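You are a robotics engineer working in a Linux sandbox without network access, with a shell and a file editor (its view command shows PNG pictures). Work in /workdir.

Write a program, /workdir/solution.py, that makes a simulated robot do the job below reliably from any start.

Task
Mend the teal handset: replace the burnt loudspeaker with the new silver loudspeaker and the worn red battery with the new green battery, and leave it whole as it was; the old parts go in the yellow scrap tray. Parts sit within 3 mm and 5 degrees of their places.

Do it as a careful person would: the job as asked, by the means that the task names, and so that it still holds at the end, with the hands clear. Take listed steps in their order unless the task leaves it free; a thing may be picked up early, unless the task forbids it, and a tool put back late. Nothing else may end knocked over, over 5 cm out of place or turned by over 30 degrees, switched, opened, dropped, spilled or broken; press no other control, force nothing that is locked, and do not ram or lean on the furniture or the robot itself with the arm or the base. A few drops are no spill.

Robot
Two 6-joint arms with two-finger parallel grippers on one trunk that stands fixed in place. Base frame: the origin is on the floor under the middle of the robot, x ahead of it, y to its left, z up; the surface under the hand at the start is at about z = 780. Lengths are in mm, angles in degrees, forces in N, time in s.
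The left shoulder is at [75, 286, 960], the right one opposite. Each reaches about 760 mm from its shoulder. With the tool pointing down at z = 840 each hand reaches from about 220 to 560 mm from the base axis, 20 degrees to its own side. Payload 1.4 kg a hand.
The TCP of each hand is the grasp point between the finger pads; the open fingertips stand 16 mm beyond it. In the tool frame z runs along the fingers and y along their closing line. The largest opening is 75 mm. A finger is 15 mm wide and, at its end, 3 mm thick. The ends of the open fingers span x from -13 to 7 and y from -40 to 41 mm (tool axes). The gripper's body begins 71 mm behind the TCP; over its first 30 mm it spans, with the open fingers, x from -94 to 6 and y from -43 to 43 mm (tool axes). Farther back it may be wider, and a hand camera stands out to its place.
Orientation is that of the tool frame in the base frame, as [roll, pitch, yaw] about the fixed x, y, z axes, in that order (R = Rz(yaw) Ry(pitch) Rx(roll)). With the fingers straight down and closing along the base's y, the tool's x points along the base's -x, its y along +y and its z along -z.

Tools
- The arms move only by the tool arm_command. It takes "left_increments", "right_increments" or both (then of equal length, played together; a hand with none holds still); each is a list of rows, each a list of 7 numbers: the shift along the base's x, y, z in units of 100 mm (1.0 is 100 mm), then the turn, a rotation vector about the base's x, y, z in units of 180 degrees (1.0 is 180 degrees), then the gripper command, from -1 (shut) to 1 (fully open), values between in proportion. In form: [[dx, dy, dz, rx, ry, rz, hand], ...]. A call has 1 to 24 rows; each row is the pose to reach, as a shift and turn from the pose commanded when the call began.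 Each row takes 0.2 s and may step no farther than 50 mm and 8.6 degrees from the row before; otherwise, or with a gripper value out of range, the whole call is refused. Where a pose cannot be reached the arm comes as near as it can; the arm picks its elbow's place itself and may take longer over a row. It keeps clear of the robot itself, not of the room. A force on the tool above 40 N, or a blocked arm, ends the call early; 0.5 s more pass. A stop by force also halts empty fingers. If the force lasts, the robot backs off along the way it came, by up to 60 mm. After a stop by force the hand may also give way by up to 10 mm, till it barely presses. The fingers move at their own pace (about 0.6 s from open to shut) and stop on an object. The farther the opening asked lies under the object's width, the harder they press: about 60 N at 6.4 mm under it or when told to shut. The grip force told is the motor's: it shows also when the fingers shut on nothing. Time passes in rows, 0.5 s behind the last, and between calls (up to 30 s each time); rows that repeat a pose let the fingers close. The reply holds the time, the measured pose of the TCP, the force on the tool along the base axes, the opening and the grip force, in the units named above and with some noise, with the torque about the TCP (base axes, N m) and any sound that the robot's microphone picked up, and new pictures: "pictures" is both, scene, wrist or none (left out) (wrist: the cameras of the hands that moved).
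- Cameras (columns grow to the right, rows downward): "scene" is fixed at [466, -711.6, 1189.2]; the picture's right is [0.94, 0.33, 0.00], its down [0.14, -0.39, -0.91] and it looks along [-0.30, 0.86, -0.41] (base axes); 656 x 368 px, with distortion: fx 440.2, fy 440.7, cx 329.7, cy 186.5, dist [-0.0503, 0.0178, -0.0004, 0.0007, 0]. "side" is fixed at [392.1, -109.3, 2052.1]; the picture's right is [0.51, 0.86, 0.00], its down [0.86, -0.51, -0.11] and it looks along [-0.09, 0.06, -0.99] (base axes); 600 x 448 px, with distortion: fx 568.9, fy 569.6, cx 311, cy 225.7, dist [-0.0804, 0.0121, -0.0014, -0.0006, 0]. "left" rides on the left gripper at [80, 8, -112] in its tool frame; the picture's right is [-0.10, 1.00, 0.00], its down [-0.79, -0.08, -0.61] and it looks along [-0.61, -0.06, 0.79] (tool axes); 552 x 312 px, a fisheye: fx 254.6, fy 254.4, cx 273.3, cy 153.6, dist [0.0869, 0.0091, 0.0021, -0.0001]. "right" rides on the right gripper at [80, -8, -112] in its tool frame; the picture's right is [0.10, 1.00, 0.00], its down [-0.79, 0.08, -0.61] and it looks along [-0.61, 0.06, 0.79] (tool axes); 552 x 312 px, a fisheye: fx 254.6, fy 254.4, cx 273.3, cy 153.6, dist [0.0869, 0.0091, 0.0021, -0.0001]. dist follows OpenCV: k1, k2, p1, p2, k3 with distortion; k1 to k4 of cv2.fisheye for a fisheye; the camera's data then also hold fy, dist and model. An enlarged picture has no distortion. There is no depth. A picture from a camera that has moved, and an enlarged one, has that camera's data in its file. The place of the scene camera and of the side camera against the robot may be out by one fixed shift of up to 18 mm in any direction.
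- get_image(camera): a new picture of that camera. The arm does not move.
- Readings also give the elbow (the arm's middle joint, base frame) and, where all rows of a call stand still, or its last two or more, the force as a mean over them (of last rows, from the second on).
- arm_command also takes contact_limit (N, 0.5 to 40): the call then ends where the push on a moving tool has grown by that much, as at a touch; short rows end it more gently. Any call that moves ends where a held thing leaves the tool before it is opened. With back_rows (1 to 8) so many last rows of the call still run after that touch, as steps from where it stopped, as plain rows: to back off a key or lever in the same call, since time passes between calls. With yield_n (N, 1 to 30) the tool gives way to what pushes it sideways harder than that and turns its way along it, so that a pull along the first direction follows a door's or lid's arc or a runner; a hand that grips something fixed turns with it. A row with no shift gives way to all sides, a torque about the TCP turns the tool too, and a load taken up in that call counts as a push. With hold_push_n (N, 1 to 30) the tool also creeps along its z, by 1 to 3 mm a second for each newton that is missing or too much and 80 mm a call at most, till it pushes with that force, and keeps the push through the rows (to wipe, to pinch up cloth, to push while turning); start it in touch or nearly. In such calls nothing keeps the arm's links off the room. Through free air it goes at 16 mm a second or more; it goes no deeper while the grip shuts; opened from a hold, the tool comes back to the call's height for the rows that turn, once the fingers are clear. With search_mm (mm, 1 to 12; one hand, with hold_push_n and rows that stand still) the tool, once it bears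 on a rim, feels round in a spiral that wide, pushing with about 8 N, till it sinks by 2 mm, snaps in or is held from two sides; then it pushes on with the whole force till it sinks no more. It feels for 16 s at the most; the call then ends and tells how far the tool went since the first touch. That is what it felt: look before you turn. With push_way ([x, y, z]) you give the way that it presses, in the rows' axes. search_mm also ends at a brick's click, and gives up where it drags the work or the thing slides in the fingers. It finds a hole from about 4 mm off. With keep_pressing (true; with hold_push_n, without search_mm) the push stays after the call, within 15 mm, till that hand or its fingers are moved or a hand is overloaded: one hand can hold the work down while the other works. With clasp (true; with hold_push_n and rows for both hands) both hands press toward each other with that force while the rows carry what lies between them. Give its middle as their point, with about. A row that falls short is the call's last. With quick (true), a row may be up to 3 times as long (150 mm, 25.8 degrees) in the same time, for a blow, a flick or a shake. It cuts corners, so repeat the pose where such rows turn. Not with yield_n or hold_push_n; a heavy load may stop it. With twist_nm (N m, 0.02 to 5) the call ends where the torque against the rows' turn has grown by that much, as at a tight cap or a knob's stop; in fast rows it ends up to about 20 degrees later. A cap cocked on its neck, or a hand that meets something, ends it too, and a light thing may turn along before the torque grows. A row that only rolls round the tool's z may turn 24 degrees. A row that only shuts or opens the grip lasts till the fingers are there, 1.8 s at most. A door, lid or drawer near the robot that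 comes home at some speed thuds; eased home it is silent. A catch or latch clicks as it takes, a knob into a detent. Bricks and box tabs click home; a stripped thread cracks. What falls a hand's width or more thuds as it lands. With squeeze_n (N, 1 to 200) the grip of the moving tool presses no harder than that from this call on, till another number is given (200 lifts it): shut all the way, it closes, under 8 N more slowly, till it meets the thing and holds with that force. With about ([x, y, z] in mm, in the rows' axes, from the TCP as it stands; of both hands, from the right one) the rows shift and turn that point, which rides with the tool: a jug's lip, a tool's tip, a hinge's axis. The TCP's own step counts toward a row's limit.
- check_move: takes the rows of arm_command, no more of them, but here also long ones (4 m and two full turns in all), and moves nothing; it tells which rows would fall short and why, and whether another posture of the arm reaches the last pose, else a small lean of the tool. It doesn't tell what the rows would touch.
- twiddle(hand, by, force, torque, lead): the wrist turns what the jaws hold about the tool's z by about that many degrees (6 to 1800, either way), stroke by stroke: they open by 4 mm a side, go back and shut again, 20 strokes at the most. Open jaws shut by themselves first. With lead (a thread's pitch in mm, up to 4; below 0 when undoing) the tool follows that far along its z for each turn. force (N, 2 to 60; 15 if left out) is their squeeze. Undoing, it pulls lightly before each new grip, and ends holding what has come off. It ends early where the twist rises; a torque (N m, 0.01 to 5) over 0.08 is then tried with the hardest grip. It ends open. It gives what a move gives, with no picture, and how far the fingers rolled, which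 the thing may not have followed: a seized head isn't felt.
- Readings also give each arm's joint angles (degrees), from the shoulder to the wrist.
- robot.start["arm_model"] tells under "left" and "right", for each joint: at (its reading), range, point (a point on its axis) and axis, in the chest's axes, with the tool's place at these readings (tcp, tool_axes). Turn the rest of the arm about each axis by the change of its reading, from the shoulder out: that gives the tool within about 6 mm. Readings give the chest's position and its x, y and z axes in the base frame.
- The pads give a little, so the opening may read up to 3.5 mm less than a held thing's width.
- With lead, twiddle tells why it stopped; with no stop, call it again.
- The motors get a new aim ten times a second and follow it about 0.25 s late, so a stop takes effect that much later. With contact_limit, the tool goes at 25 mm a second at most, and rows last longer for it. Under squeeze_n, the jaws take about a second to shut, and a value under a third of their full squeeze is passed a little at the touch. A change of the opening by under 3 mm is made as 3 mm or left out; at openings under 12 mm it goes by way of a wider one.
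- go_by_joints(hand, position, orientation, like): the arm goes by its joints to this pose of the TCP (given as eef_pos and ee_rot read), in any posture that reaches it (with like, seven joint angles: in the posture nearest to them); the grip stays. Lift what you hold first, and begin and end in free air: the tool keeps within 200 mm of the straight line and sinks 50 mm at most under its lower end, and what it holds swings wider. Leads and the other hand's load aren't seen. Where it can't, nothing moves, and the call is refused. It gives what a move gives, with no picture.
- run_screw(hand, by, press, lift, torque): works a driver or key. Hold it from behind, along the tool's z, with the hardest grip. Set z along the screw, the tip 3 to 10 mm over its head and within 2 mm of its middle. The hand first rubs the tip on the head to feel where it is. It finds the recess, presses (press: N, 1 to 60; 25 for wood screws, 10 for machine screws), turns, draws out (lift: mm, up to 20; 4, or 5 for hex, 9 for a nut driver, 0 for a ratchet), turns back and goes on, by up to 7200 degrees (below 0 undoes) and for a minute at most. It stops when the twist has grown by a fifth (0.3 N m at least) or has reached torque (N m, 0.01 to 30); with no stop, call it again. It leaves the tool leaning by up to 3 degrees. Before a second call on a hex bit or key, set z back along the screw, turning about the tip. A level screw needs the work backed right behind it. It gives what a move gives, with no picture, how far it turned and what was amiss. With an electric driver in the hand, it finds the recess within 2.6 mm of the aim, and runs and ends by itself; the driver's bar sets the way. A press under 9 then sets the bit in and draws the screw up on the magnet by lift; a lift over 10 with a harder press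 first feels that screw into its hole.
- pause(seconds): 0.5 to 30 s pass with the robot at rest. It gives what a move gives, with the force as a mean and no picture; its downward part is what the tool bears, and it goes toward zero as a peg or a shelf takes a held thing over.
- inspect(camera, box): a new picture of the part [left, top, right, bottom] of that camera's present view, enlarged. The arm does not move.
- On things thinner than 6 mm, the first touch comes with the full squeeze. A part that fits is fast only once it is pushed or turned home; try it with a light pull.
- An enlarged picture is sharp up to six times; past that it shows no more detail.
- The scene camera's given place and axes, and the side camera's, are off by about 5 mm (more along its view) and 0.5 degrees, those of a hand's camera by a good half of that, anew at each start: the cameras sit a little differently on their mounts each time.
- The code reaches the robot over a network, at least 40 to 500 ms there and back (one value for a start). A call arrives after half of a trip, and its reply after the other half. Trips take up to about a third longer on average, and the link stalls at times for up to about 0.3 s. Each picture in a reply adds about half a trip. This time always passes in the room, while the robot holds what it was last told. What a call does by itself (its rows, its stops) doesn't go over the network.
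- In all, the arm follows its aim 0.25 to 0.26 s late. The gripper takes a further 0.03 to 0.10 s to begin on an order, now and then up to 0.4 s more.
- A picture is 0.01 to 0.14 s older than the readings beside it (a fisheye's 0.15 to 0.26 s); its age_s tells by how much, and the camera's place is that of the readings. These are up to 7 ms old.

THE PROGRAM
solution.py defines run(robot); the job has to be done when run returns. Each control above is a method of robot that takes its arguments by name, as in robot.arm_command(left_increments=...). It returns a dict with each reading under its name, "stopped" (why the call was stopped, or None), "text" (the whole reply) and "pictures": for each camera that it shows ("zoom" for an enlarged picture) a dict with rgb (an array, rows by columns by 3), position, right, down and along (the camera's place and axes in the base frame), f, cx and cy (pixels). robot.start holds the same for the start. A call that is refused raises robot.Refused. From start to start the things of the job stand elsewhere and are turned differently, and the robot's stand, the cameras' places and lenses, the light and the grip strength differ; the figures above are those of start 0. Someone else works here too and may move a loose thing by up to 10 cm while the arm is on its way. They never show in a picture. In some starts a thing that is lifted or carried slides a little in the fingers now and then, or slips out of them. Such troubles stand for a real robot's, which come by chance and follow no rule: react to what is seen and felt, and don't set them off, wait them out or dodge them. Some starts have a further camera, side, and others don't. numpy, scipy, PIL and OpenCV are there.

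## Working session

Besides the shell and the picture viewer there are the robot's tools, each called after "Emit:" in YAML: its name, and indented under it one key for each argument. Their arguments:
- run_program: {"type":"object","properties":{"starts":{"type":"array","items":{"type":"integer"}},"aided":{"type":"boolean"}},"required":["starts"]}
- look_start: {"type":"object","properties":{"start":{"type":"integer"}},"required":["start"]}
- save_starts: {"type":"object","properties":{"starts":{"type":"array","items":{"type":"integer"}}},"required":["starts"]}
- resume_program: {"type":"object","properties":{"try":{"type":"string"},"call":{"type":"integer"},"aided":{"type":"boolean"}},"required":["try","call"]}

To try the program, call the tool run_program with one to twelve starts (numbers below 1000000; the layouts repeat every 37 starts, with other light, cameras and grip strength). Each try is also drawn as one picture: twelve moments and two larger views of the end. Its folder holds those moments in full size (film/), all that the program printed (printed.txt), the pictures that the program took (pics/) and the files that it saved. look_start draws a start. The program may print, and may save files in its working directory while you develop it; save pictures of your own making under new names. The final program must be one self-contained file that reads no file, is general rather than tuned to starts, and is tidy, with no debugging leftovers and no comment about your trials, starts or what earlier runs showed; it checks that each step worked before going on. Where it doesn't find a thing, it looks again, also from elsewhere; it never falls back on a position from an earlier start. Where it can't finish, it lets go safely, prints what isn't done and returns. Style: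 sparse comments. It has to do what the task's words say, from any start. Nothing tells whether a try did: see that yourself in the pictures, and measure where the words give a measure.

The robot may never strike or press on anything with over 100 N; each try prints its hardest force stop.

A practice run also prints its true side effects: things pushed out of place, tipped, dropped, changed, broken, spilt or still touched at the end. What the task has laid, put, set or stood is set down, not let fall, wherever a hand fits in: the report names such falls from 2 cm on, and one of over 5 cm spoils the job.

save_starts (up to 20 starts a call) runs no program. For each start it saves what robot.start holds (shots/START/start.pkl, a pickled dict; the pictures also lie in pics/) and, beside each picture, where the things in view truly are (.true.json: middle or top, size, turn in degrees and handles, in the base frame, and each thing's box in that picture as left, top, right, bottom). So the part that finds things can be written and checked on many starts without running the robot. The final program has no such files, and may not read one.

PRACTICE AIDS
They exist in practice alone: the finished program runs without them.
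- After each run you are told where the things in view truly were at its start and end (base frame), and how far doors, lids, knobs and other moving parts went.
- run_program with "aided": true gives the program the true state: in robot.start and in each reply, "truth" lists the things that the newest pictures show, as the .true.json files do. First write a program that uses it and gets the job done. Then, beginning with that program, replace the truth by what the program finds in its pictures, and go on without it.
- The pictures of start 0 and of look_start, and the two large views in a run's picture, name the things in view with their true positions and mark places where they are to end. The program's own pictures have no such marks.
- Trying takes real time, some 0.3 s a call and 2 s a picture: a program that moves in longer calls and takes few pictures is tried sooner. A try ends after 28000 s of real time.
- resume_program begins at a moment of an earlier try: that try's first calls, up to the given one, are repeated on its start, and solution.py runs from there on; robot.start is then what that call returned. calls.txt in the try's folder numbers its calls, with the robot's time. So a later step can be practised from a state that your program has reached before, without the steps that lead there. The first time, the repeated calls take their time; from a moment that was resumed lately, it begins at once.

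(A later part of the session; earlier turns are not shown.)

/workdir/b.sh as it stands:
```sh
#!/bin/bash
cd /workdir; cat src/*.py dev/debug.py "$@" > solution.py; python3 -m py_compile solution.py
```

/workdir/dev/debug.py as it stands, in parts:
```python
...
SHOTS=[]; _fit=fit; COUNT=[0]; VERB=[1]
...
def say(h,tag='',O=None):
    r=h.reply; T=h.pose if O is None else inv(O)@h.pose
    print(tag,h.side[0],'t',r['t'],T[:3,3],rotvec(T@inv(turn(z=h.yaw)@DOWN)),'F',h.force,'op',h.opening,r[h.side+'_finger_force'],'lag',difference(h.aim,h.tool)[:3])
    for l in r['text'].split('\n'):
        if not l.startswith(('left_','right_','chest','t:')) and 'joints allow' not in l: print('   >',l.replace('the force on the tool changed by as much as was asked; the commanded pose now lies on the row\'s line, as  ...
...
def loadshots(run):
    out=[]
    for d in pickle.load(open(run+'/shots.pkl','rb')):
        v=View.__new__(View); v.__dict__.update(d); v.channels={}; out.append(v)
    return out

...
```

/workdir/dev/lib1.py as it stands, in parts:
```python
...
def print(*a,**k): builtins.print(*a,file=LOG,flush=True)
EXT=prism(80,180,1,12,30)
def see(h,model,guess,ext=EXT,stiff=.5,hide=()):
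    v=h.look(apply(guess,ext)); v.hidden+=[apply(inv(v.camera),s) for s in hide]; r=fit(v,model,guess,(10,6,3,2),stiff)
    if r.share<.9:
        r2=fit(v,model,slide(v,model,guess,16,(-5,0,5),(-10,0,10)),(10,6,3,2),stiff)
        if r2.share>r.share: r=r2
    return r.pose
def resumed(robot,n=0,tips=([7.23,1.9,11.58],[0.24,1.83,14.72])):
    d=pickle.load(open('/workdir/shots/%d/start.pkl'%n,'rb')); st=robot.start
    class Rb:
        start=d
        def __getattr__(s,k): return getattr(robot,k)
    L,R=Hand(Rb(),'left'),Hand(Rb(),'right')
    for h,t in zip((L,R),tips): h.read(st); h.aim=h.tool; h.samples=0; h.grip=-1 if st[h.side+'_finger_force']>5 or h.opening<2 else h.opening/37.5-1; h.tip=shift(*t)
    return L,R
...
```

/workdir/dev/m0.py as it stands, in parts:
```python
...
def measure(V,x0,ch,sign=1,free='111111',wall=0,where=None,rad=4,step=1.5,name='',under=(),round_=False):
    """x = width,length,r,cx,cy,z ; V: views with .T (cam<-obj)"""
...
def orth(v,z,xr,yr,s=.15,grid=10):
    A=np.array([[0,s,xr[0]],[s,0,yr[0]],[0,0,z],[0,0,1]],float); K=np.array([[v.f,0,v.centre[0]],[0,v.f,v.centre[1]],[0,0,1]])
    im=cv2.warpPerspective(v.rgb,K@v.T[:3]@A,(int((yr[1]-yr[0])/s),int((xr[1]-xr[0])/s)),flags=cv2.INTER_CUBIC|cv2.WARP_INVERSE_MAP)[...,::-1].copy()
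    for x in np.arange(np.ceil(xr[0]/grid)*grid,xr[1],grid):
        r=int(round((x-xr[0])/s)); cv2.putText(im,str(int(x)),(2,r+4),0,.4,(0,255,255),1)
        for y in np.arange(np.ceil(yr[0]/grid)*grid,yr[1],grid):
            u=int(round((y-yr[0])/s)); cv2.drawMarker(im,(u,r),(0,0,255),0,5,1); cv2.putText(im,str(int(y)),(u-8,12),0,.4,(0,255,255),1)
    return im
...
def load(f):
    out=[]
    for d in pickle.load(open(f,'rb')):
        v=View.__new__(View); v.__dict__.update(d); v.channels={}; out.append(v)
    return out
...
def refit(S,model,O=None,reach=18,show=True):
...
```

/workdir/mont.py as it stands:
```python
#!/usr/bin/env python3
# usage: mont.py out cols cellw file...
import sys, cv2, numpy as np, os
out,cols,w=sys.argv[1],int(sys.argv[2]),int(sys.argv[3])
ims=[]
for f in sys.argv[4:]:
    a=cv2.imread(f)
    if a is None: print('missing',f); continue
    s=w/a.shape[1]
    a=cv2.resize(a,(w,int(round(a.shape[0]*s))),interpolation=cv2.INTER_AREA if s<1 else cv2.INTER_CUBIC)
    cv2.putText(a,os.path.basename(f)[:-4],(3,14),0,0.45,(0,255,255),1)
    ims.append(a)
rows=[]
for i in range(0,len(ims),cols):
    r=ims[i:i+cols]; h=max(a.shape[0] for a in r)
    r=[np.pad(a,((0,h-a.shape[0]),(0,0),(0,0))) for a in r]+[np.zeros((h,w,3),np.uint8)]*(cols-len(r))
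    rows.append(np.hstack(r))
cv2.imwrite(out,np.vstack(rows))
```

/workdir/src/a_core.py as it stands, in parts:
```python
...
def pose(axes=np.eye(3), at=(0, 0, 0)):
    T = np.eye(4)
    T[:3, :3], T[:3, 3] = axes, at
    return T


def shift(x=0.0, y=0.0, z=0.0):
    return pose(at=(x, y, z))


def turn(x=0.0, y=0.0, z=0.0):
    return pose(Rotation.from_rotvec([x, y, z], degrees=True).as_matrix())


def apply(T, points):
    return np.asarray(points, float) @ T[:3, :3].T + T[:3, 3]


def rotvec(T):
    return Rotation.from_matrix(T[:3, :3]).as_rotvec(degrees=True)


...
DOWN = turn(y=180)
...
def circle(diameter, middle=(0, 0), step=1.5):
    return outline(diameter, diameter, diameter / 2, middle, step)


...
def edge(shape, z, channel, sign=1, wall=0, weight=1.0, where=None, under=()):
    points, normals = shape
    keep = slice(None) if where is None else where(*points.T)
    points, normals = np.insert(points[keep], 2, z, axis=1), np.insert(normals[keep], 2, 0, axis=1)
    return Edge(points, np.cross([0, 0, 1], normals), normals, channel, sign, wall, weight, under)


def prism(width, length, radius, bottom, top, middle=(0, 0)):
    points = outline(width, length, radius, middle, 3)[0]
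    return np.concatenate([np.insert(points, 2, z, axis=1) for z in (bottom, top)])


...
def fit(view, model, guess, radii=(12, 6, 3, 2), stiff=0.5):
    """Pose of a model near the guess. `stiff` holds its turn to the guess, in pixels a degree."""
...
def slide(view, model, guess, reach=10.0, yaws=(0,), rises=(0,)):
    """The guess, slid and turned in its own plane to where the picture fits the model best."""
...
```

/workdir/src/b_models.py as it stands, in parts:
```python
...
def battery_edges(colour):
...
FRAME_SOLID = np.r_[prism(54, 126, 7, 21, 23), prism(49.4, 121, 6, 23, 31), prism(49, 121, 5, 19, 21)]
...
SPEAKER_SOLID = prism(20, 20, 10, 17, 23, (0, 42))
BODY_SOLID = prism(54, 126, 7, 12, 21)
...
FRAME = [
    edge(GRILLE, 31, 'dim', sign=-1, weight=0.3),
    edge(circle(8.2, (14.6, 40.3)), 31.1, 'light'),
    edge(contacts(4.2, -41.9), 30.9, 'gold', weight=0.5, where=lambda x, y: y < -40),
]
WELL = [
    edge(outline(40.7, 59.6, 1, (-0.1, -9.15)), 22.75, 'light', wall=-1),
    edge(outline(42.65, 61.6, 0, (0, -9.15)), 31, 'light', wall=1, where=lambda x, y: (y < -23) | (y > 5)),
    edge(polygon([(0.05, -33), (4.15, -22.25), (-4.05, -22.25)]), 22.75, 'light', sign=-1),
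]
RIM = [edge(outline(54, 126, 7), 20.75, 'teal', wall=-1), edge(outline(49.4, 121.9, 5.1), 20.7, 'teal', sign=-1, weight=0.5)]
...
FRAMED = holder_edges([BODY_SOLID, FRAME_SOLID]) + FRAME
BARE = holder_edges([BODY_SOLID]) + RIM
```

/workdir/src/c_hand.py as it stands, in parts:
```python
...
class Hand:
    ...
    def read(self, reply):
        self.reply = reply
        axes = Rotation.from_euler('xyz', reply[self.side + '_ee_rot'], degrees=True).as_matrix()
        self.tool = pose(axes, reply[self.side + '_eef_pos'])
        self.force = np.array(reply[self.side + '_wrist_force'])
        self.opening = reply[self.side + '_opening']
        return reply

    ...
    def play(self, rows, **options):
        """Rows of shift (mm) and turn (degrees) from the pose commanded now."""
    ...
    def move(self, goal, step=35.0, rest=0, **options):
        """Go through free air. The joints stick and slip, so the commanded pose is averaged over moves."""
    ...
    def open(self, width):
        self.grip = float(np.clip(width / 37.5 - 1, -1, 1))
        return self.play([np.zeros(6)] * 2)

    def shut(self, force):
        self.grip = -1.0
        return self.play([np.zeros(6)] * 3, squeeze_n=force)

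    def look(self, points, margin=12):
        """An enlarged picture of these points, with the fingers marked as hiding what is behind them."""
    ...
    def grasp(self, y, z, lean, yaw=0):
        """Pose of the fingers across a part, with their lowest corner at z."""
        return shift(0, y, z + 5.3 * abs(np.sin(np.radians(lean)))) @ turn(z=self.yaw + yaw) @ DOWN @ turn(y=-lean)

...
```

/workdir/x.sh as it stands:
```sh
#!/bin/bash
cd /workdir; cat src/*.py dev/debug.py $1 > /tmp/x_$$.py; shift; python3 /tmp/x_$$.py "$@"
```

```bash
cd /workdir && cat >> dev/lib1.py <<'E'
def take(h,O,model,y,z,width,lean,force=60,ext=EXT,stiff=.5):
    h.grip=width/37.5-1
    h.move(O@h.grasp(y,z+30,lean)); O=see(h,model,O,ext,stiff)
    h.move(O@h.grasp(y,z+11,lean),step=12); O=see(h,model,O,ext,stiff); say(h,'over',O)
    for i in range(3):
        h.move(O@h.grasp(y,z,lean),step=4,rest=2); O=see(h,model,O,ext,stiff); say(h,'down',O)
        if abs((inv(O@h.grasp(y,z,lean))@h.pose)[2,3])<.8: break
    h.shut(force); say(h,'shut',O)
    return O
def both(h,pm,solid,G,om,O,tag='',stiff=.5):
    P=h.pose@inv(G); v=h.look(np.r_[apply(O,EXT),apply(P,solid)])
    P=fit(v,pm,P,(8,5,3,2),stiff).pose; v.hidden.append(apply(inv(v.camera)@P,solid))
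    r=fit(v,om,O,(10,6,3,2))
    if r.share<.85:
        r2=fit(v,om,slide(v,om,O,16,(-5,0,5),(-10,0,10)),(10,6,3,2))
        if r2.share>r.share: r=r2
    O=r.pose; D=inv(O)@P; c=solid.mean(0)
    print('== rel',tag,apply(D,c)-c,rotvec(D),'F',h.force)
    return inv(P)@h.pose,O,np.r_[apply(D,c)-c,rotvec(D)]
def align(h,pm,solid,G,om,O,at,tol=.6,n=5,stiff=.5):
    for i in range(n):
        h.move(O@at@G,step=4,rest=1); G,O,d=both(h,pm,solid,G,om,O,'align',stiff)
        if (abs(d[:2]-at[:2,3])<tol).all() and abs(d[2]-at[2,3])<1.5: break
    return G,O
FEXT=prism(64,136,1,19,31)
E
cat > dev/e14.py <<'E'
def go(robot):
    L,R=resumed(robot); L.grip=1
    O=see(L,BARE,shift(360,0,780))
    P=shift(-106,200,-19)@O; M=FRAME+WELL
    L.move(P@L.grasp(12,100,0)); P=see(L,M,P,FEXT)
    P=take(L,P,M,12,24.5,64,0,ext=FEXT); G=inv(P)@L.pose
    L.move(shift(z=55)@L.pose); L.move(O@shift(z=30)@G)
    G,O,d=both(L,M,FRAME_SOLID,G,BARE,O,'high')
    L.move(O@shift(z=12)@G,step=8); G,O,d=both(L,M,FRAME_SOLID,G,BARE,O,'mid')
    G,O=align(L,M,FRAME_SOLID,G,BARE,O,shift(z=5))
    L.move(O@shift(z=-1)@G,step=1.5,rest=2); say(L,'down',O); G,O,d=both(L,M,FRAME_SOLID,G,BARE,O,'down')
    for i in range(10):
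        r=L.play([np.r_[-O[:3,2]*k,0,0,0] for k in (1,2,2,2)]); say(L,'press',O)
        if 'heard' in r['text'] or r['stopped'] or L.force[2]>30: break
    G,O,d=both(L,M,FRAME_SOLID,G,BARE,O,'pressed')
    L.move(O@G); L.open(64); L.move(shift(z=30)@L.pose); both(L,M,FRAME_SOLID,inv(O)@L.pose,BARE,O,'free')
    robot.inspect(camera='scene',box=[375,195,445,255])
E
./b.sh dev/lib1.py dev/e14.py
```

```text
(no output)
```

Emit:
resume_program:
  try: "021_start0"
  call: 96

```text
start 0: the program ran to its end; ended at 161 s after 45 calls; force stops 0; side effects: none; picture: runs/026_start0/film.png
truly, at the start (base frame, mm): silver loudspeaker middle [360.0, -188.0, 797.0], turned -60.0 degrees; green battery middle [389.0, -238.0, 797.0], turned -60.0 degrees; teal handset middle [360.0, 0.0, 797.0], turned -90.0 degrees; inner frame middle [360.0, 0.0, 805.0], turned -90.0 degrees; teal cover middle [360.0, 0.0, 809.0], turned -90.0 degrees; yellow scrap tray top [355.0, 190.0, 784.0], turned -90.0 degrees; steel phone holder middle [360.0, 0.0, 789.0], turned -90.0 degrees; spares block middle [373.0, -222.0, 787.0], turned -60.0 degrees; yellow scrap tray middle [355.0, 190.0, 790.0], turned -90.0 degrees; speaker board middle [475.0, 0.0, 781.0], turned -90.0 degrees; soldering iron middle [515.0, 126.0, 811.0], turned 0.0 degrees; iron rest middle [515.0, 135.0, 800.0], turned -90.0 degrees; brass wool middle [625.0, 100.0, 794.0]; brass wool pot middle [625.0, 100.0, 795.0], turned -90.0 degrees; yellow cloth middle [661.0, -234.0, 783.0], its own corners [[580.0, -162.0, 787.0], [590.0, -309.0, 783.0], [737.0, -304.0, 784.0], [724.0, -161.0, 783.0]], 100% lying open; spare battery middle [672.0, -75.0, 782.0], turned 94.0 degrees
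truly, at the end (base frame, mm): silver loudspeaker middle [360.0, -188.0, 797.0], turned -60.0 degrees; green battery middle [389.0, -238.0, 797.0], turned -60.0 degrees; teal handset middle [360.0, 0.0, 797.0], turned -90.0 degrees; inner frame middle [360.0, 0.0, 806.0], turned -90.0 degrees; teal cover middle [353.0, 340.0, 784.0], turned -90.0 degrees; burnt loudspeaker middle [360.0, 42.0, 800.0], turned -90.0 degrees; worn red battery middle [355.0, 173.0, 787.0], turned -90.0 degrees; yellow scrap tray top [355.0, 190.0, 784.0], turned -90.0 degrees; steel phone holder middle [360.0, 0.0, 789.0], turned -90.0 degrees; speaker board middle [475.0, 0.0, 781.0], turned -90.0 degrees; yellow scrap tray middle [355.0, 190.0, 790.0], turned -90.0 degrees; soldering iron middle [515.0, 126.0, 811.0], turned 0.0 degrees; iron rest middle [515.0, 135.0, 800.0], turned -90.0 degrees; spares block middle [373.0, -222.0, 787.0], turned -60.0 degrees; brass wool middle [625.0, 100.0, 794.0]; brass wool pot middle [625.0, 100.0, 795.0], turned -90.0 degrees
```

```bash
cd /workdir && R=$(ls -d runs/* | tail -1); cat $R/log.txt; python3 mont.py pics/m1.png 5 400 $(ls $R/f0*.jpg | tail -19) $(ls $R/pics/*.png | tail -1)
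```

```text
   fit 001 v0 ['BARE'] 0.57 286 moved [1.3  1.45 5.19] [1.94 1.43 0.55]
   fit 002 v0 ['BARE'] 0.98 445 moved [0.4  1.99 5.42] [2.25 1.7  0.5 ]
   fit 003 v1 [] 0.99 334 moved [-1.58  2.72  0.57] [-0.15  0.21 -0.14]
   fit 004 v2 [] 0.99 332 moved [ 1.8  -1.65 -1.27] [-0.13  0.13  0.19]
   fit 005 v3 [] 0.99 332 moved [ 0.95 -0.55 -0.19] [-0.    0.08 -0.01]
over l t 124.7 [-0.9  13.48 35.25] [ 0.14 -0.22 -0.21] F [ 0.9 -0.7  1.1] op 63.6 0.1 lag [-0.01  0.62 -0.29]
   fit 006 v4 [] 0.98 297 moved [-0.25 -0.98 -0.02] [ 0.01  0.04 -0.14]
down l t 126.6 [ 0.45 12.65 23.65] [ 0.13 -0.26 -0.18] F [0.4 0.5 0.5] op 63.6 0.0 lag [ 0.08 -0.21 -0.6 ]
   fit 007 v5 [] 0.99 299 moved [ 0.14 -0.18  0.16] [0.02 0.05 0.02]
down l t 128.0 [ 0.47 11.13 23.83] [ 0.   -0.21 -0.1 ] F [-1.5  1.1  0.8] op 63.6 0.1 lag [ 0.36 -0.69 -0.38]
shut l t 130.1 [-0.44 11.75 23.79] [ 0.1 -0.2  0. ] F [0.7 0.1 0.3] op 51.5 59.1 lag [-0.54 -0.09 -0.38]
   fit 008 v6 [] 0.98 298 moved [-1.34 -0.15  2.85] [ 0.08 -5.34 -0.05]
   fit 009 v6 ['BARE'] 0.99 119 moved [ 0.78 -0.31 -0.45] [-0.19  0.22  0.02]
== rel high [-1.99  1.53 32.91] [ 0.12 -5.64  0.16] F [-2.6  4.3 -0.9]
   fit 010 v7 [] 0.99 297 moved [-0.23 -0.05  0.07] [ 0.08 -0.09 -0.  ]
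   fit 011 v7 ['BARE'] 0.99 109 moved [1.15 0.19 0.1 ] [ 0.56  0.03 -0.01]
== rel mid [-2.    0.42 12.55] [-0.38 -0.36  0.18] F [-2.1  0.9  1. ]
   fit 012 v8 [] 0.99 298 moved [-0.05  0.13 -0.27] [ 0.    0.03 -0.02]
   fit 013 v8 ['BARE'] 1.00 103 moved [ 0.43 -0.03  0.43] [-0.56  0.2   0.21]
== rel align [-0.63  0.13  5.19] [ 0.58 -0.02  0.07] F [-1.9  1.3 -0.9]
   fit 014 v9 [] 0.99 298 moved [0.03 0.03 0.11] [-0.07 -0.01 -0.05]
   fit 015 v9 ['BARE'] 1.00 100 moved [-0.73 -0.72  0.38] [-0.1   0.02 -0.03]
== rel align [0.44 1.09 4.04] [0.31 0.16 0.14] F [-0.5  2.   0. ]
   fit 016 v10 [] 0.99 298 moved [-0.08 -0.04 -0.07] [0.06 0.05 0.06]
   fit 017 v10 ['BARE'] 1.00 100 moved [-0.57 -0.75 -0.11] [ 0.06  0.02 -0.14]
== rel align [0.3  1.   4.09] [0.21 0.18 0.15] F [ 0.9 -1.3 -0.8]
   fit 018 v11 [] 0.99 298 moved [-0.14 -0.2  -0.01] [ 0.01 -0.09 -0.09]
   fit 019 v11 ['BARE'] 1.00 99 moved [-0.1  -0.59 -0.25] [-0.04 -0.02 -0.08]
== rel align [-0.15  1.06  4.44] [ 0.08 -0.   -0.17] F [ 0.2 -0.5  0.1]
   fit 020 v12 [] 0.99 298 moved [-0.07 -0.08 -0.05] [0.02 0.11 0.02]
   fit 021 v12 ['BARE'] 1.00 101 moved [-0.51  0.17 -0.08] [ 0.11 -0.03 -0.04]
== rel align [ 1.24 -0.38  6.06] [-0.2  -0.07 -0.12] F [-1.5  1.6  0. ]
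down l t 143.2 [ 0.89 12.21 23.35] [-0.07  4.97 -0.09] F [-0.1  0.6  3.5] op 51.5 59.8 lag [0.14 0.01 2.18]
   fit 022 v13 [] 0.98 298 moved [ 0.42  0.32 -0.19] [-0.06 -0.05  0.02]
   fit 023 v13 ['BARE'] 1.00 99 moved [ 0.65 -0.6  -0.61] [-0.12  0.02  0.04]
== rel down [-0.12  1.05  2.71] [ 0.06 -0.25 -0.24] F [-0.1  0.6  3.5]
press l t 144.9 [ 0.46 12.91 23.69] [ 0.04  4.94 -0.13] F [-1.1 -0.1  4.3] op 51.5 59.7 lag [0.41 0.04 3.88]
press l t 146.3 [ 0.7  13.39 22.79] [ 0.14  4.94 -0.12] F [ 0.7 -1.1  9.6] op 51.5 60.1 lag [0.69 0.47 4.98]
press l t 147.7 [ 0.34 13.26 22.37] [ 0.04  4.84 -0.13] F [ 2.3 -2.8 13.8] op 51.5 59.3 lag [0.36 0.31 6.58]
press l t 149.2 [ 0.48 13.57 21.88] [ 0.14  4.74 -0.12] F [ 3.1 -3.8 15.4] op 51.5 60.4 lag [0.54 0.54 8.07]
press l t 150.6 [ 0.42 13.66 21.58] [ 0.15  4.64 -0.22] F [ 2.5 -4.5 18.6] op 51.4 60.1 lag [0.52 0.57 9.77]
press l t 152.0 [ 0.06 13.52 21.15] [ 0.05  4.54 -0.23] F [ 2.6 -2.6 20.7] op 51.4 60.1 lag [ 0.19  0.4  11.37]
press l t 153.4 [-0.05 13.73 20.76] [ 0.15  4.64 -0.22] F [ 2.7 -2.5 22.3] op 51.4 59.4 lag [ 0.17  0.53 12.97]
press l t 154.8 [ 0.07 14.41 20.24] [ 0.14  4.64 -0.12] F [ 0.9 -1.8 23.9] op 51.4 59.9 lag [ 0.34  1.16 14.46]
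press l t 156.3 [-0.75 15.24 19.6 ] [ 0.34  4.84 -0.1 ] F [ 0.2 -0.6 25.3] op 51.4 60.1 lag [-0.38  1.9  15.86]
press l t 157.7 [-1.5  15.14 18.89] [ 0.44  4.74 -0.09] F [ 3.8 -2.5 28.3] op 51.4 60.5 lag [-1.11  1.73 17.16]
   fit 024 v14 [] 0.99 298 moved [-0.04 -0.19  0.19] [-0.12  0.29 -0.11]
   fit 025 v14 ['BARE'] 0.79 71 moved [-1.63 -2.01 -4.59] [0.37 0.54 0.12]
   fit 026 v14 ['BARE'] 1.00 97 moved [2.28 0.39 5.47] [0.33 0.45 0.07]
== rel pressed [-0.2   1.16  2.23] [ 0.02 -0.61 -0.41] F [ 3.8 -2.5 28.3]
   fit 027 v15 [] 0.63 213 moved [2.14 3.99 8.72] [ 6.27 -0.67 -0.09]
   fit 028 v15 ['BARE'] 1.00 109 moved [2.3  0.86 6.87] [ 0.14 -0.34  0.04]
== rel free [-0.11  3.68  1.87] [ 6.14 -0.33 -0.14] F [-3.1  3.3 -0.3]
```

View /workdir/pics/m1.png

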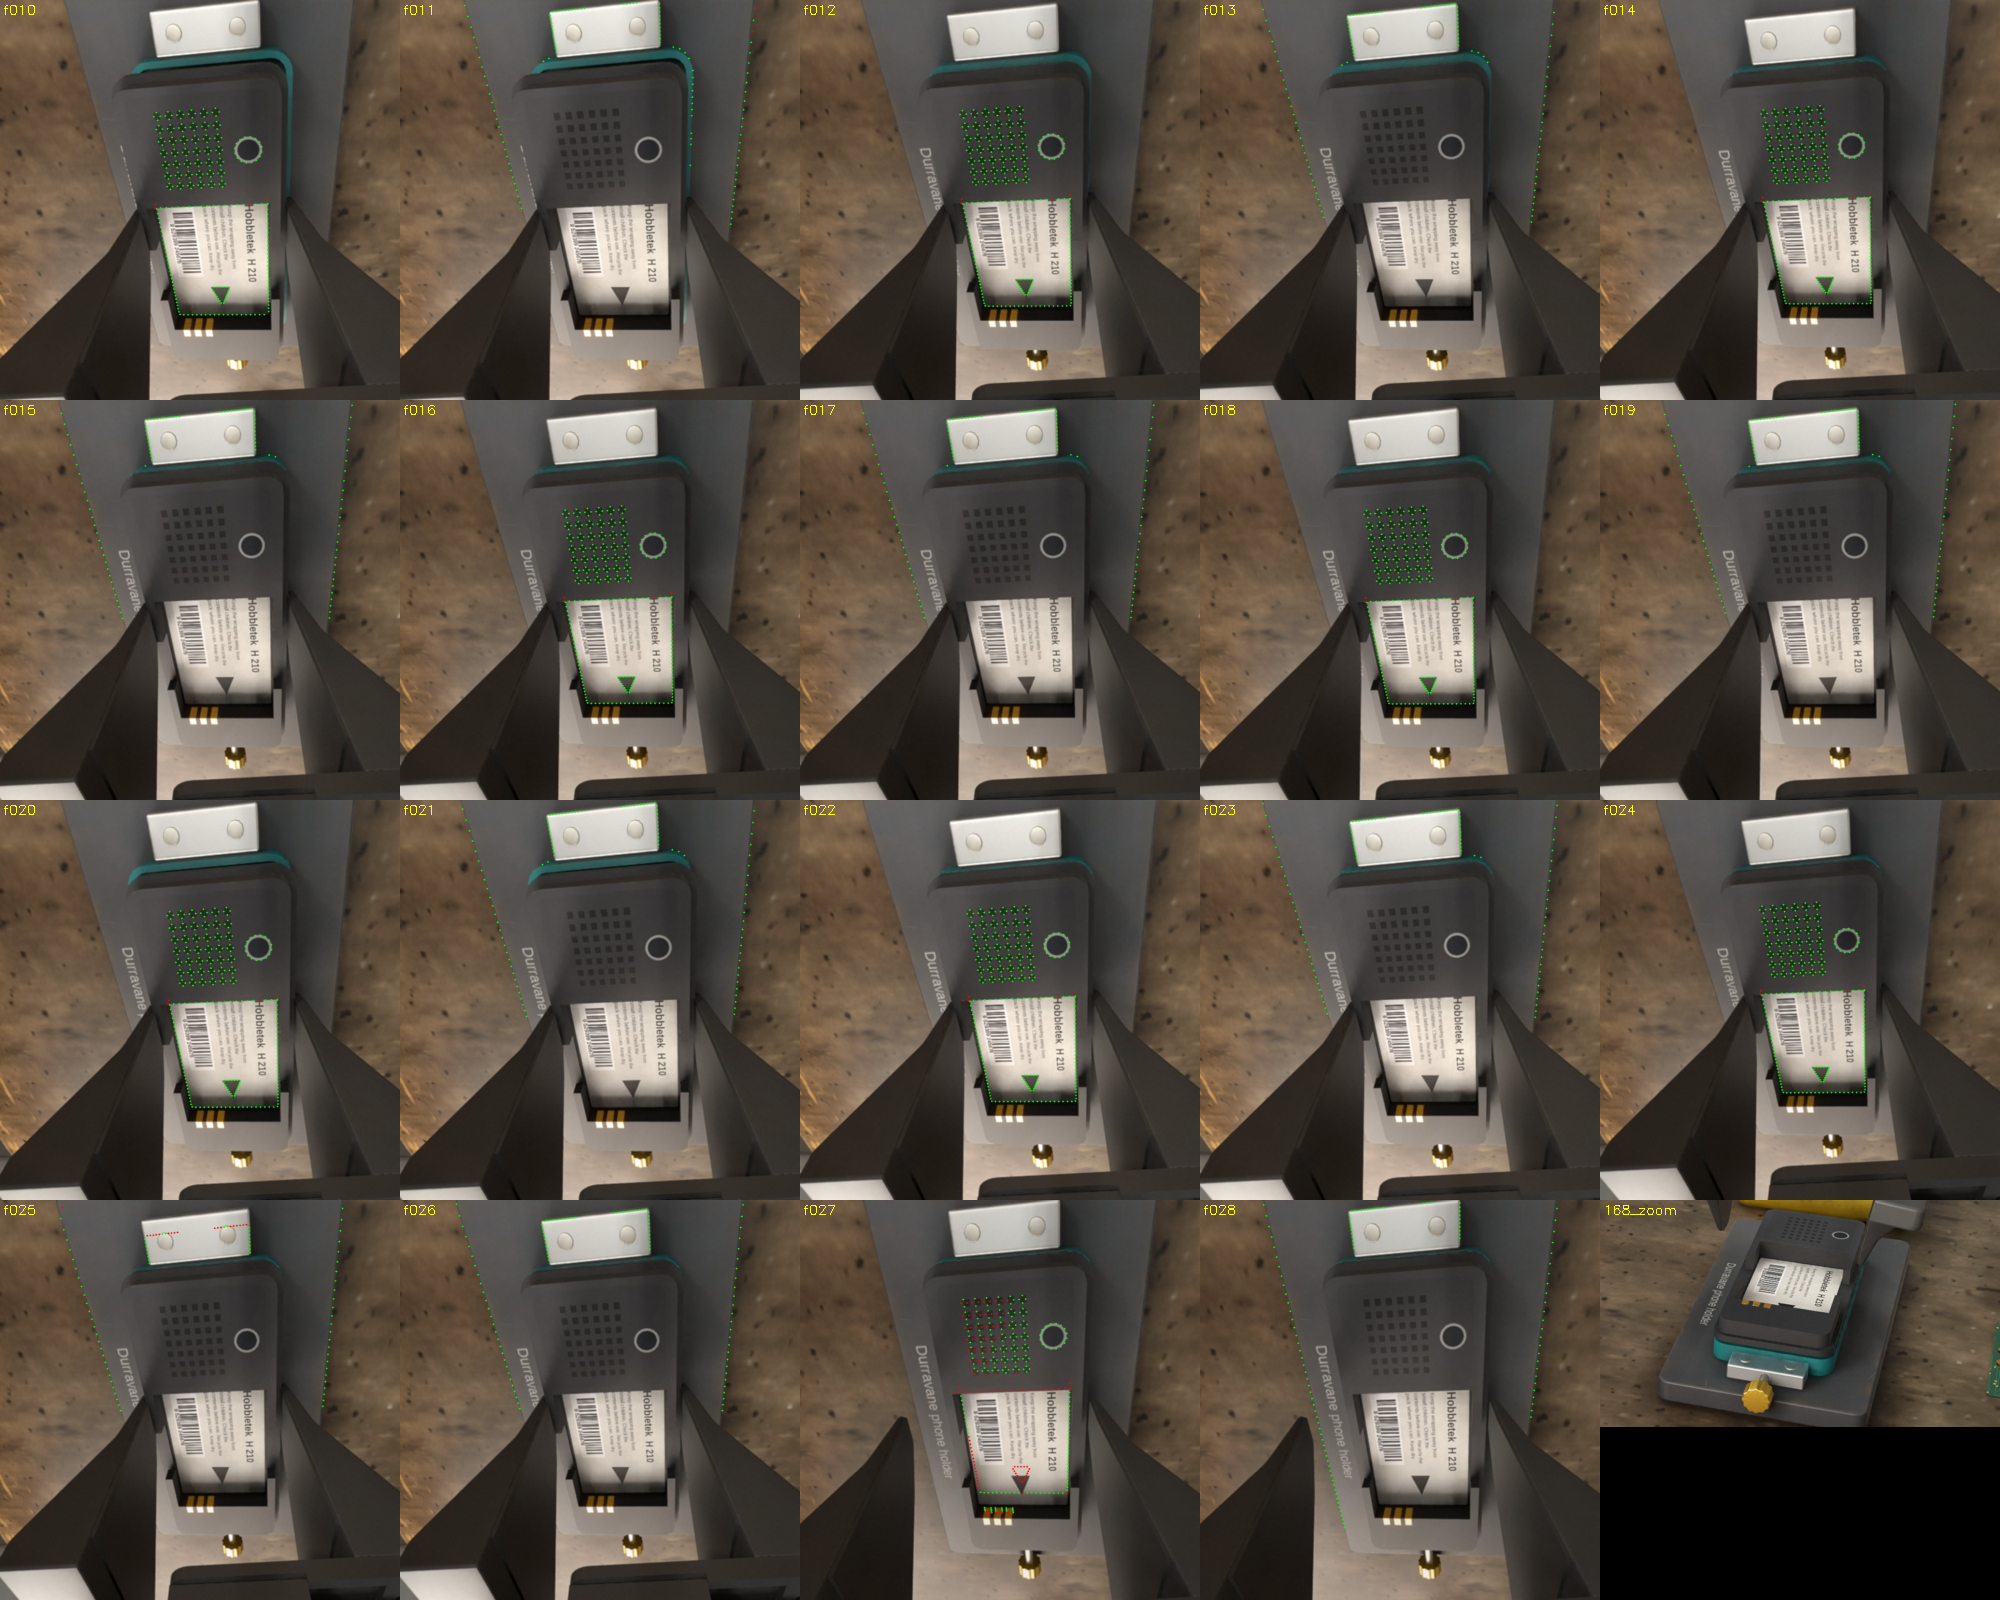

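```bash
cd /workdir && cat >> dev/lib1.py <<'E'
def spiral(O,r,depth=0,n=22,turns=2.5):
    rows=[]
    for k in range(n):
        s=(k+1)/n; a=2*np.pi*turns*s; rr=r*min(1,2*s,(1-s)*8)
        rows.append(np.r_[O[:3,:3]@[rr*np.cos(a),rr*np.sin(a),-depth],0,0,0])
    return rows+[np.r_[-O[:3,2]*depth,0,0,0]]*2
E
cat > dev/e15.py <<'E'
def go(robot):
    L,R=resumed(robot); L.grip=1; VERB[0]=0
    O=see(L,BARE,shift(360,0,780))
    P=shift(-106,200,-19)@O; M=FRAME+WELL
    L.move(P@L.grasp(12,100,0)); P=see(L,M,P,FEXT)
    P=take(L,P,M,6,25.8,64,0,ext=FEXT); G=inv(P)@L.pose
    L.move(shift(z=55)@L.pose); L.move(O@shift(z=30)@G)
    B=lambda t: both(L,M,FRAME_SOLID,G,BARE,O,t)
    G,O,d=B('high')
    L.move(O@shift(z=12)@G,step=8); G,O,d=B('mid')
    for off in ((0,0),(1,0),(0,1.2),(-1.5,-1.5),(1.5,-1),(0,-2)):
        print('-----',off)
        G,O=align(L,M,FRAME_SOLID,G,BARE,O,shift(*off,5),.7,2)
        L.move(O@shift(*off,-2)@G,step=1.5,rest=2); G,O2,d=B('down')
        L.play(spiral(O,3.5)); G,O2,d=B('spiral')
        L.play([np.r_[O[:3,2]*k*2,0,0,0] for k in range(1,5)]); say(L,'up')
E
./b.sh dev/lib1.py dev/e15.py
```

```text
(no output)
```

Emit:
resume_program:
  try: "021_start0"
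  call: 96

```text
start 0: the program ran to its end; ended at 204 s after 69 calls; force stops 0; side effects: inner frame is still touched; picture: runs/027_start0/film.png
truly, at the start (base frame, mm): silver loudspeaker middle [360.0, -188.0, 797.0], turned -60.0 degrees; green battery middle [389.0, -238.0, 797.0], turned -60.0 degrees; teal handset middle [360.0, 0.0, 797.0], turned -90.0 degrees; inner frame middle [360.0, 0.0, 805.0], turned -90.0 degrees; teal cover middle [360.0, 0.0, 809.0], turned -90.0 degrees; yellow scrap tray top [355.0, 190.0, 784.0], turned -90.0 degrees; steel phone holder middle [360.0, 0.0, 789.0], turned -90.0 degrees; spares block middle [373.0, -222.0, 787.0], turned -60.0 degrees; yellow scrap tray middle [355.0, 190.0, 790.0], turned -90.0 degrees; speaker board middle [475.0, 0.0, 781.0], turned -90.0 degrees; soldering iron middle [515.0, 126.0, 811.0], turned 0.0 degrees; iron rest middle [515.0, 135.0, 800.0], turned -90.0 degrees; brass wool middle [625.0, 100.0, 794.0]; brass wool pot middle [625.0, 100.0, 795.0], turned -90.0 degrees; yellow cloth middle [661.0, -234.0, 783.0], its own corners [[580.0, -162.0, 787.0], [590.0, -309.0, 783.0], [737.0, -304.0, 784.0], [724.0, -161.0, 783.0]], 100% lying open; spare battery middle [672.0, -75.0, 782.0], turned 94.0 degrees
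truly, at the end (base frame, mm): silver loudspeaker middle [360.0, -188.0, 797.0], turned -60.0 degrees; green battery middle [389.0, -238.0, 797.0], turned -60.0 degrees; teal handset middle [360.0, -1.0, 797.0], turned -90.0 degrees; inner frame middle [360.0, -1.0, 807.0], turned -90.0 degrees; teal cover middle [353.0, 340.0, 784.0], turned -90.0 degrees; burnt loudspeaker middle [360.0, 42.0, 800.0], turned -90.0 degrees; worn red battery middle [355.0, 173.0, 787.0], turned -90.0 degrees; yellow scrap tray top [355.0, 190.0, 784.0], turned -90.0 degrees; steel phone holder middle [360.0, -1.0, 789.0], turned -90.0 degrees; speaker board middle [475.0, 0.0, 781.0], turned -90.0 degrees; yellow scrap tray middle [355.0, 190.0, 790.0], turned -90.0 degrees; iron rest middle [515.0, 135.0, 800.0], turned -90.0 degrees; soldering iron middle [515.0, 126.0, 811.0], turned 0.0 degrees; spares block middle [373.0, -222.0, 787.0], turned -60.0 degrees; brass wool middle [625.0, 100.0, 794.0]; brass wool pot middle [625.0, 100.0, 795.0], turned -90.0 degrees
```

```bash
cd /workdir && R=$(ls -d runs/* | tail -1); cat $R/log.txt
```

```text
over l t 124.7 [-0.4   7.48 37.13] [ 0.11 -0.23 -0.22] F [ 1.2  0.  -0.5] op 63.6 0.1 lag [ 0.06  0.28 -0.05]
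down l t 126.6 [-0.03  6.53 25.84] [ 0.1  -0.23 -0.26] F [0.7 0.1 1.1] op 63.6 0.0 lag [0.15 0.05 0.04]
shut l t 128.6 [-0.46  5.61 25.05] [ 0.1  -0.02 -0.16] F [ 0.5  0.8 -0.7] op 48.7 60.1 lag [-0.25 -0.85 -0.76]
== rel high [-0.26  0.95 31.59] [ 0.07 -0.13  0.12] F [-3.1  3.7 -0.8]
== rel mid [-2.08  1.1  10.98] [-0.1  -0.12 -0.  ] F [ 3.4 -2.4 -0.6]
----- (0, 0)
== rel align [-1.15  0.    5.24] [-0.03 -0.21 -0.06] F [-1.9  1.   0.9]
== rel align [-0.17 -1.24  4.23] [-0.03  0.2  -0.05] F [ 2.3 -2.9 -1.2]
== rel down [0.31 1.24 2.54] [-0.04 -0.41 -0.09] F [ 2.7 -2.1  9. ]
== rel spiral [0.08 0.85 2.56] [-0.08 -0.37 -0.22] F [-2.   1.2  4. ]
up l t 145.3 [363.13  21.16 814.24] [2.1  1.7  0.23] F [-0.6 -0.5 -1.8] op 48.6 60.1 lag [-0.59  0.8  -3.13]
----- (1, 0)
== rel align [0.05 0.8  4.32] [-0.11 -0.19 -0.23] F [-1.9  2.1  0.1]
== rel align [0.06 0.14 4.05] [0.24 0.31 0.04] F [ 1.2 -2.9 -0.1]
== rel down [0.42 0.99 2.61] [-0.01 -0.11  0.01] F [ 0.  -2.3  8.8]
== rel spiral [0.23 1.02 2.57] [-0.01 -0.2   0.02] F [-2.2  1.2  5.5]
up l t 157.0 [363.78  21.11 813.46] [2.29 2.11 0.74] F [ 1.1 -1.3 -0.4] op 48.6 60.1 lag [-0.89  0.56 -3.74]
----- (0, 1.2)
== rel align [0.32 0.98 2.82] [-0.21 -0.14  0.06] F [ 1.3 -2.4  2.4]
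== rel align [0.35 1.   2.82] [-0.23 -0.05  0.09] F [ 1.7 -1.5  1.2]
== rel down [0.24 1.03 2.46] [ 0.11 -0.35 -0.08] F [ 1.9 -3.4  8.2]
== rel spiral [0.32 1.02 2.61] [ 0.15 -0.19 -0.15] F [-1.8  2.3  4.5]
up l t 168.7 [364.33  20.56 815.3 ] [2.59 2.01 0.55] F [-1.4  1.4 -0.8] op 48.6 59.5 lag [ 0.56 -0.55 -1.79]
----- (-1.5, -1.5)
== rel align [ 0.05 -0.67  4.6 ] [ 0.34  0.1  -0.04] F [-1.5  2.1  0.4]
== rel align [-0.47 -1.22  3.38] [ 0.35  0.04 -0.08] F [ 2.2  0.  -0.6]
== rel down [-0.2  -0.78  2.48] [ 0.26 -0.33 -0.15] F [ 1.8 -1.3  8.4]
== rel spiral [-0.45 -0.48  2.57] [ 0.01 -0.57 -0.29] F [-0.4  0.8  6. ]
up l t 180.4 [362.46  17.76 815.9 ] [2.59 1.91 0.44] F [-2.2  3.3  0.6] op 48.6 60.0 lag [ 1.16 -1.14 -1.46]
----- (1.5, -1)
== rel align [ 0.66 -1.98  3.52] [-0.25  0.12 -0.2 ] F [-2.3  1.6  0.2]
== rel align [ 0.52 -2.01  3.5 ] [-0.22  0.11  0.11] F [-0.8  1.  -0.3]
== rel down [ 0.56 -2.07  2.25] [-0.76 -0.06  0.14] F [ 1.7 -3.6  8.4]
== rel spiral [0.17 0.9  2.54] [ 0.07 -0.34  0.08] F [-1.9  1.4  5.8]
up l t 192.2 [363.29  19.89 814.49] [3.18 1.92 0.95] F [-1.1  0.9 -1.1] op 48.6 59.4 lag [-1.42  1.16 -2.49]
----- (0, -2)
== rel align [-0.02 -1.18  4.06] [ 0.3  -0.08  0.21] F [-2.1  2.8 -0.4]
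== rel align [-0.24 -1.24  3.6 ] [ 0.25 -0.1   0.18] F [-0.3  0.6  0.6]
== rel down [ 0.12 -0.77  2.54] [ 0.15 -0.38  0.15] F [ 1.4 -1.6  8.1]
== rel spiral [ 0.17 -0.27  2.52] [ 0.25 -0.24 -0.4 ] F [-1.5  2.8  5.4]
up l t 203.9 [362.43  19.15 813.84] [3.59 2.11 0.37] F [-0.8  1.7 -0.8] op 48.6 59.5 lag [-0.24  0.46 -3.51]
```

```bash
cd /workdir && cat > /tmp/q5.py <<'E'
import os; os.chdir('/tmp'); VERB[0]=0
for run in ('021_start0','020_start4','020_start6'):
  S=loadshots('/workdir/runs/'+run)
  for v in S:
    for name,g,P in getattr(v,'fits',[])[-1:]:
        if name==['FRAMED']:
            a=fit(v,FRAME+WELL,P,(8,5,3,2)); hid=list(v.hidden); v.hidden=hid+[apply(inv(v.camera)@a.pose,FRAME_SOLID)]
            b=fit(v,BARE,P,(8,5,3,2)); v.hidden=hid; D=inv(b.pose)@a.pose; c=FRAME_SOLID.mean(0)
            print(run,v.n,v.side,'hand',(inv(P)@v.pose)[:3,3],'%.2f %d  %.2f %d'%(a.share,a.count,b.share,b.count),apply(D,c)-c,rotvec(D))
print()
S=loadshots('/workdir/runs/026_start0'); v=S[-1]; P=v.fits[-1][2]
a=fit(v,FRAME+WELL,P@shift(z=1),(8,5,3,2)); D=inv(P)@a.pose; print(a.share,apply(D,c)-c,rotvec(D))
E
./x.sh /tmp/q5.py
```

```text
021_start0 11 right hand [-73.19  -2.87  52.98] 0.95 308  1.00 75 [-2.33 -1.58  2.92] [-0.88  0.31 -0.69]
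021_start0 12 left hand [ 1.35  9.38 58.36] 0.99 334  1.00 139 [0.14 0.99 1.54] [ 0.25 -0.13  0.05]
021_start0 13 left hand [-1.65  7.84 37.92] 0.68 230  0.96 71 [0.03 0.63 1.37] [ 0.21 -0.27  0.07]
021_start0 14 left hand [ 1.55 11.7  22.19] 0.99 299  1.00 91 [0.02 1.26 1.51] [-0.09 -0.35  0.02]
021_start0 15 left hand [-1.74 10.98 23.58] 0.99 299  1.00 91 [0.05 1.29 1.43] [-0.04 -0.28  0.06]
021_start0 16 left hand [ 0.19 11.79 23.81] 0.98 297  0.99 90 [0.   1.34 1.58] [-0.28 -0.43  0.03]
020_start4 8 left hand [ 0.89 10.3  55.21] 0.99 332  1.00 177 [0.1  1.41 1.65] [ 0.06 -0.47  0.04]
020_start4 9 left hand [ 0.21 14.22 33.16] 0.99 331  1.00 105 [0.09 1.43 1.32] [ 0.25 -0.32 -0.01]
020_start4 10 left hand [ 0.46 11.62 26.99] 0.99 332  1.00 99 [0.02 1.41 1.25] [ 0.24 -0.48 -0.02]

0.0 [ 0. -0.  1.] [-0. -0. -0.]
```

```bash
cd /workdir && cat > /tmp/q2.py <<'E'
exec(open('/workdir/dev/m0.py').read())
import os; os.chdir('/tmp')
S=load('/workdir/pics/body2.pkl')
M=BARE[:1]+RIM+[edge(circle(24.25,(0,42)),19.45,'green',sign=-1,wall=-1,under=[SPEAKER_SOLID])]
refit(S,M)
W=[v for v in S if v.kind=='w']; N=[v for v in S if v.kind=='n']
U=[BODY_SOLID]
for ch,sg in (('steel',1),('light',1),('light',-1),('red',-1)):
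  for wall,z in ((-1,11.2),(1,0.5)):
    measure(W,(92,176.2,6.5,0,0,z),ch,sign=sg,wall=wall,where=lambda x,y:(y>0)|(abs(x)>12),name='plate',rad=3,under=U)
measure(W,(53.8,126,7,0,0,12.8),'teal',free='100001',wall=1,where=lambda x,y:abs(x)>19,name='foot',rad=2)
measure(W,(33.4,152.6,.3,0,0,18.7),'light',free='110111',wall=-1,where=lambda x,y:abs(y)>65,name='jaws',under=U)
measure(W,(33.4,152.6,.3,0,0,17.8),'light',free='110111',wall=1,where=lambda x,y:(abs(y)>65),name='jaws near',under=U)
measure(W,(33.4,152.6,.3,0,0,12.5),'light',free='110111',wall=1,where=lambda x,y:(abs(y)>65),name='jaws foot',under=U)
measure(W,(36,29.5,.5,0,-5,16.7),'light',free='110111',name='shield',rad=2)
a=[orth(W[i],11.2,(-55,55),(40,100),.1) for i in (0,1,3)]
cv2.imwrite('/workdir/pics/m1.png',np.hstack(a))
E
./x.sh /tmp/q2.py
```

```text
0.96 438
0.77 296
0.87 286
0.81 307
0.92 341
0.98 343

plate steel -1 [ 91.91 176.73   6.04  -0.11  -0.18  10.94] n 1400 med 0.37
plate steel 1 [ 91.95 175.99   6.89   0.09  -0.67   2.22] n 197 med 0.12
plate light -1 [ 90.94 176.19   5.48  -0.16  -0.39  11.05] n 1169 med 0.43
plate light 1 [ 91.93 176.2    6.5    0.14   0.     2.12] n 43 med 0.07
plate light -1 [ 92.84 176.67   6.87   0.16   0.62  10.35] n 187 med 0.18
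plate light 1 [ 92.22 175.57   9.68  -0.43  -1.28   0.6 ] n 76 med 0.26
plate red -1 [ 91.76 175.93   5.75  -0.24  -0.07  11.15] n 885 med 0.33
plate red 1 [ 91.91 175.77   7.22   0.19  -0.88   1.33] n 8 med 0.02
foot teal 1 [ 53.44 126.     7.     0.     0.    12.33] n 345 med 0.18
jaws light -1 [ 33.37 152.58   0.3   -0.06  -0.02  18.61] n 290 med 0.11
jaws near light 1 [ 33.35 152.51   0.3    0.1   -0.17  17.9 ] n 70 med 0.09
jaws foot light 1 [ 33.44 152.58   0.3   -0.07  -0.03  12.05] n 51 med 0.09
shield light 0 [36.1  29.58  0.5  -0.03 -4.94 16.83] n 534 med 0.07
```

```bash
cd /workdir && grep -n "laid\|standby\|unheld" runs/021_start0/log.txt | cut -c1-80; awk '{printf "%s:%s:%s ", $1,$2,substr($4,1,1)}' runs/021_start0/calls.txt; 
cat > dev/e16.py <<'E'
HOLD=shift(-35,10,12)@turn(z=15)@turn(y=-42)@turn(z=90)@DOWN
def lay(h,P,lean,G,gap=0):
    h.move(shift(z=60)@h.pose); h.move(shift(z=60)@P@G); h.move(shift(z=12)@P@G,step=15)
    h.play([[0,0,-2*k,0,0,0] for k in range(1,15)],contact_limit=10); say(h,'laid',P)
    h.open(h.opening+10); h.move(shift(z=70)@h.pose)
def tour(h,O,model,tag):
    h.grip=1
    for yaw,lean,dist in [(0,-20,190),(0,0,170),(0,20,190),(45,0,190),(90,-10,190),(90,20,200),(135,0,200),(170,-10,190)]:
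        G=h.grasp(0,0,lean,yaw); ray=G[:3,:3]@np.array([-.42,0,.907]); cam=O[:3,3]+[0,0,25]-ray*dist
        h.move(pose(G[:3,:3],cam-G[:3,:3]@[80,0,-128])); Q=see(h,model,O); SHOTS[-1].tag=tag
def go(robot):
    L,R=resumed(robot); L.grip=1; VERB[0]=1
    R.move(shift(260,-300,930)@DOWN)
    O=shift(362,2,784)@turn(2,1.7,.5)
    L.move(O@L.grasp(0,70,0))
    tour(L,O,FRAMED+battery_edges('red'),'battery')
    O=take(L,O,FRAMED+battery_edges('red'),-9,24.5,52,0)
    lay(L,O@shift(-5,180,-19),0,L.grasp(-9,24,0))
    tour(L,O,FRAMED+WELL,'framed')
E
```

```text
33:unheld r t 44.6 [-90.09  -8.6   16.04] [  4.81 -31.73  16.64] F [ 0.6  1.7 -1
35:laid l t 53.4 [ 0.19  0.21 13.37] [-0.16  0.13 -0.12] F [ 1.2 -0.7  1.4] op 5
46:laid l t 70.9 [ 0.79 -8.96 17.99] [0.29 0.   0.02] F [ 0.4 -0.3  0.5] op 41.0
82:unheld r t 107.4 [-106.14  -11.52   40.05] [  5.39 -32.78  15.63] F [ 1.3 -0.
83:laid l t 115.4 [ 0.62 11.76 12.84] [-0.16  0.02  0.07] F [0.7 0.6 0.1] op 48.
1:2.0:a 2:3.8:a 3:3.9:i 4:5.0:a 5:6.1:a 6:6.2:i 7:7.5:a 8:10.2:a 9:10.3:i 10:13.6:a 11:13.7:i 12:15.5:a 13:16.5:a 14:16.6:i 15:18.1:a 16:18.2:i 17:19.3:a 18:19.4:i 19:21.1:a 20:21.2:i 21:23.2:a 22:24.3:a 23:25.7:a 24:27.1:a 25:28.3:a 26:29.5:a 27:30.8:a 28:32.0:a 29:33.2:a 30:34.4:a 31:35.7:a 32:37.0:a 33:38.0:a 34:38.1:i 35:39.6:a 36:41.0:a 37:42.4:a 38:43.6:a 39:44.6:a 40:45.7:a 41:48.3:a 42:49.7:a 43:53.4:a 44:54.6:a 45:55.6:a 46:58.2:a 47:58.3:i 48:59.6:a 49:59.8:i 50:61.7:a 51:61.8:i 52:63.5:a 53:64.5:a 54:66.3:a 55:67.7:a 56:70.9:a 57:72.1:a 58:73.3:a 59:74.3:a 60:74.5:i 61:76.3:a 62:76.4:i 63:77.5:a 64:77.6:i 65:79.7:a 66:79.8:i 67:81.3:a 68:81.4:i 69:82.8:a 70:83.0:i 71:84.6:a 72:85.7:a 73:87.1:a 74:88.5:a 75:89.7:a 76:91.0:a 77:92.2:a 78:93.4:a 79:94.6:a 80:95.8:a 81:97.1:a 82:98.3:a 83:99.3:a 84:100.7:a 85:102.2:a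 86:103.6:a 87:105.0:a 88:106.2:a 89:107.4:a 90:108.5:a 91:110.5:a 92:111.9:a 93:115.4:a 94:116.6:a 95:117.8:a 96:119.9:a 97:120.0:i 
```

```bash
cd /workdir && ./b.sh dev/lib1.py dev/e16.py
```

```text
(no output)
```

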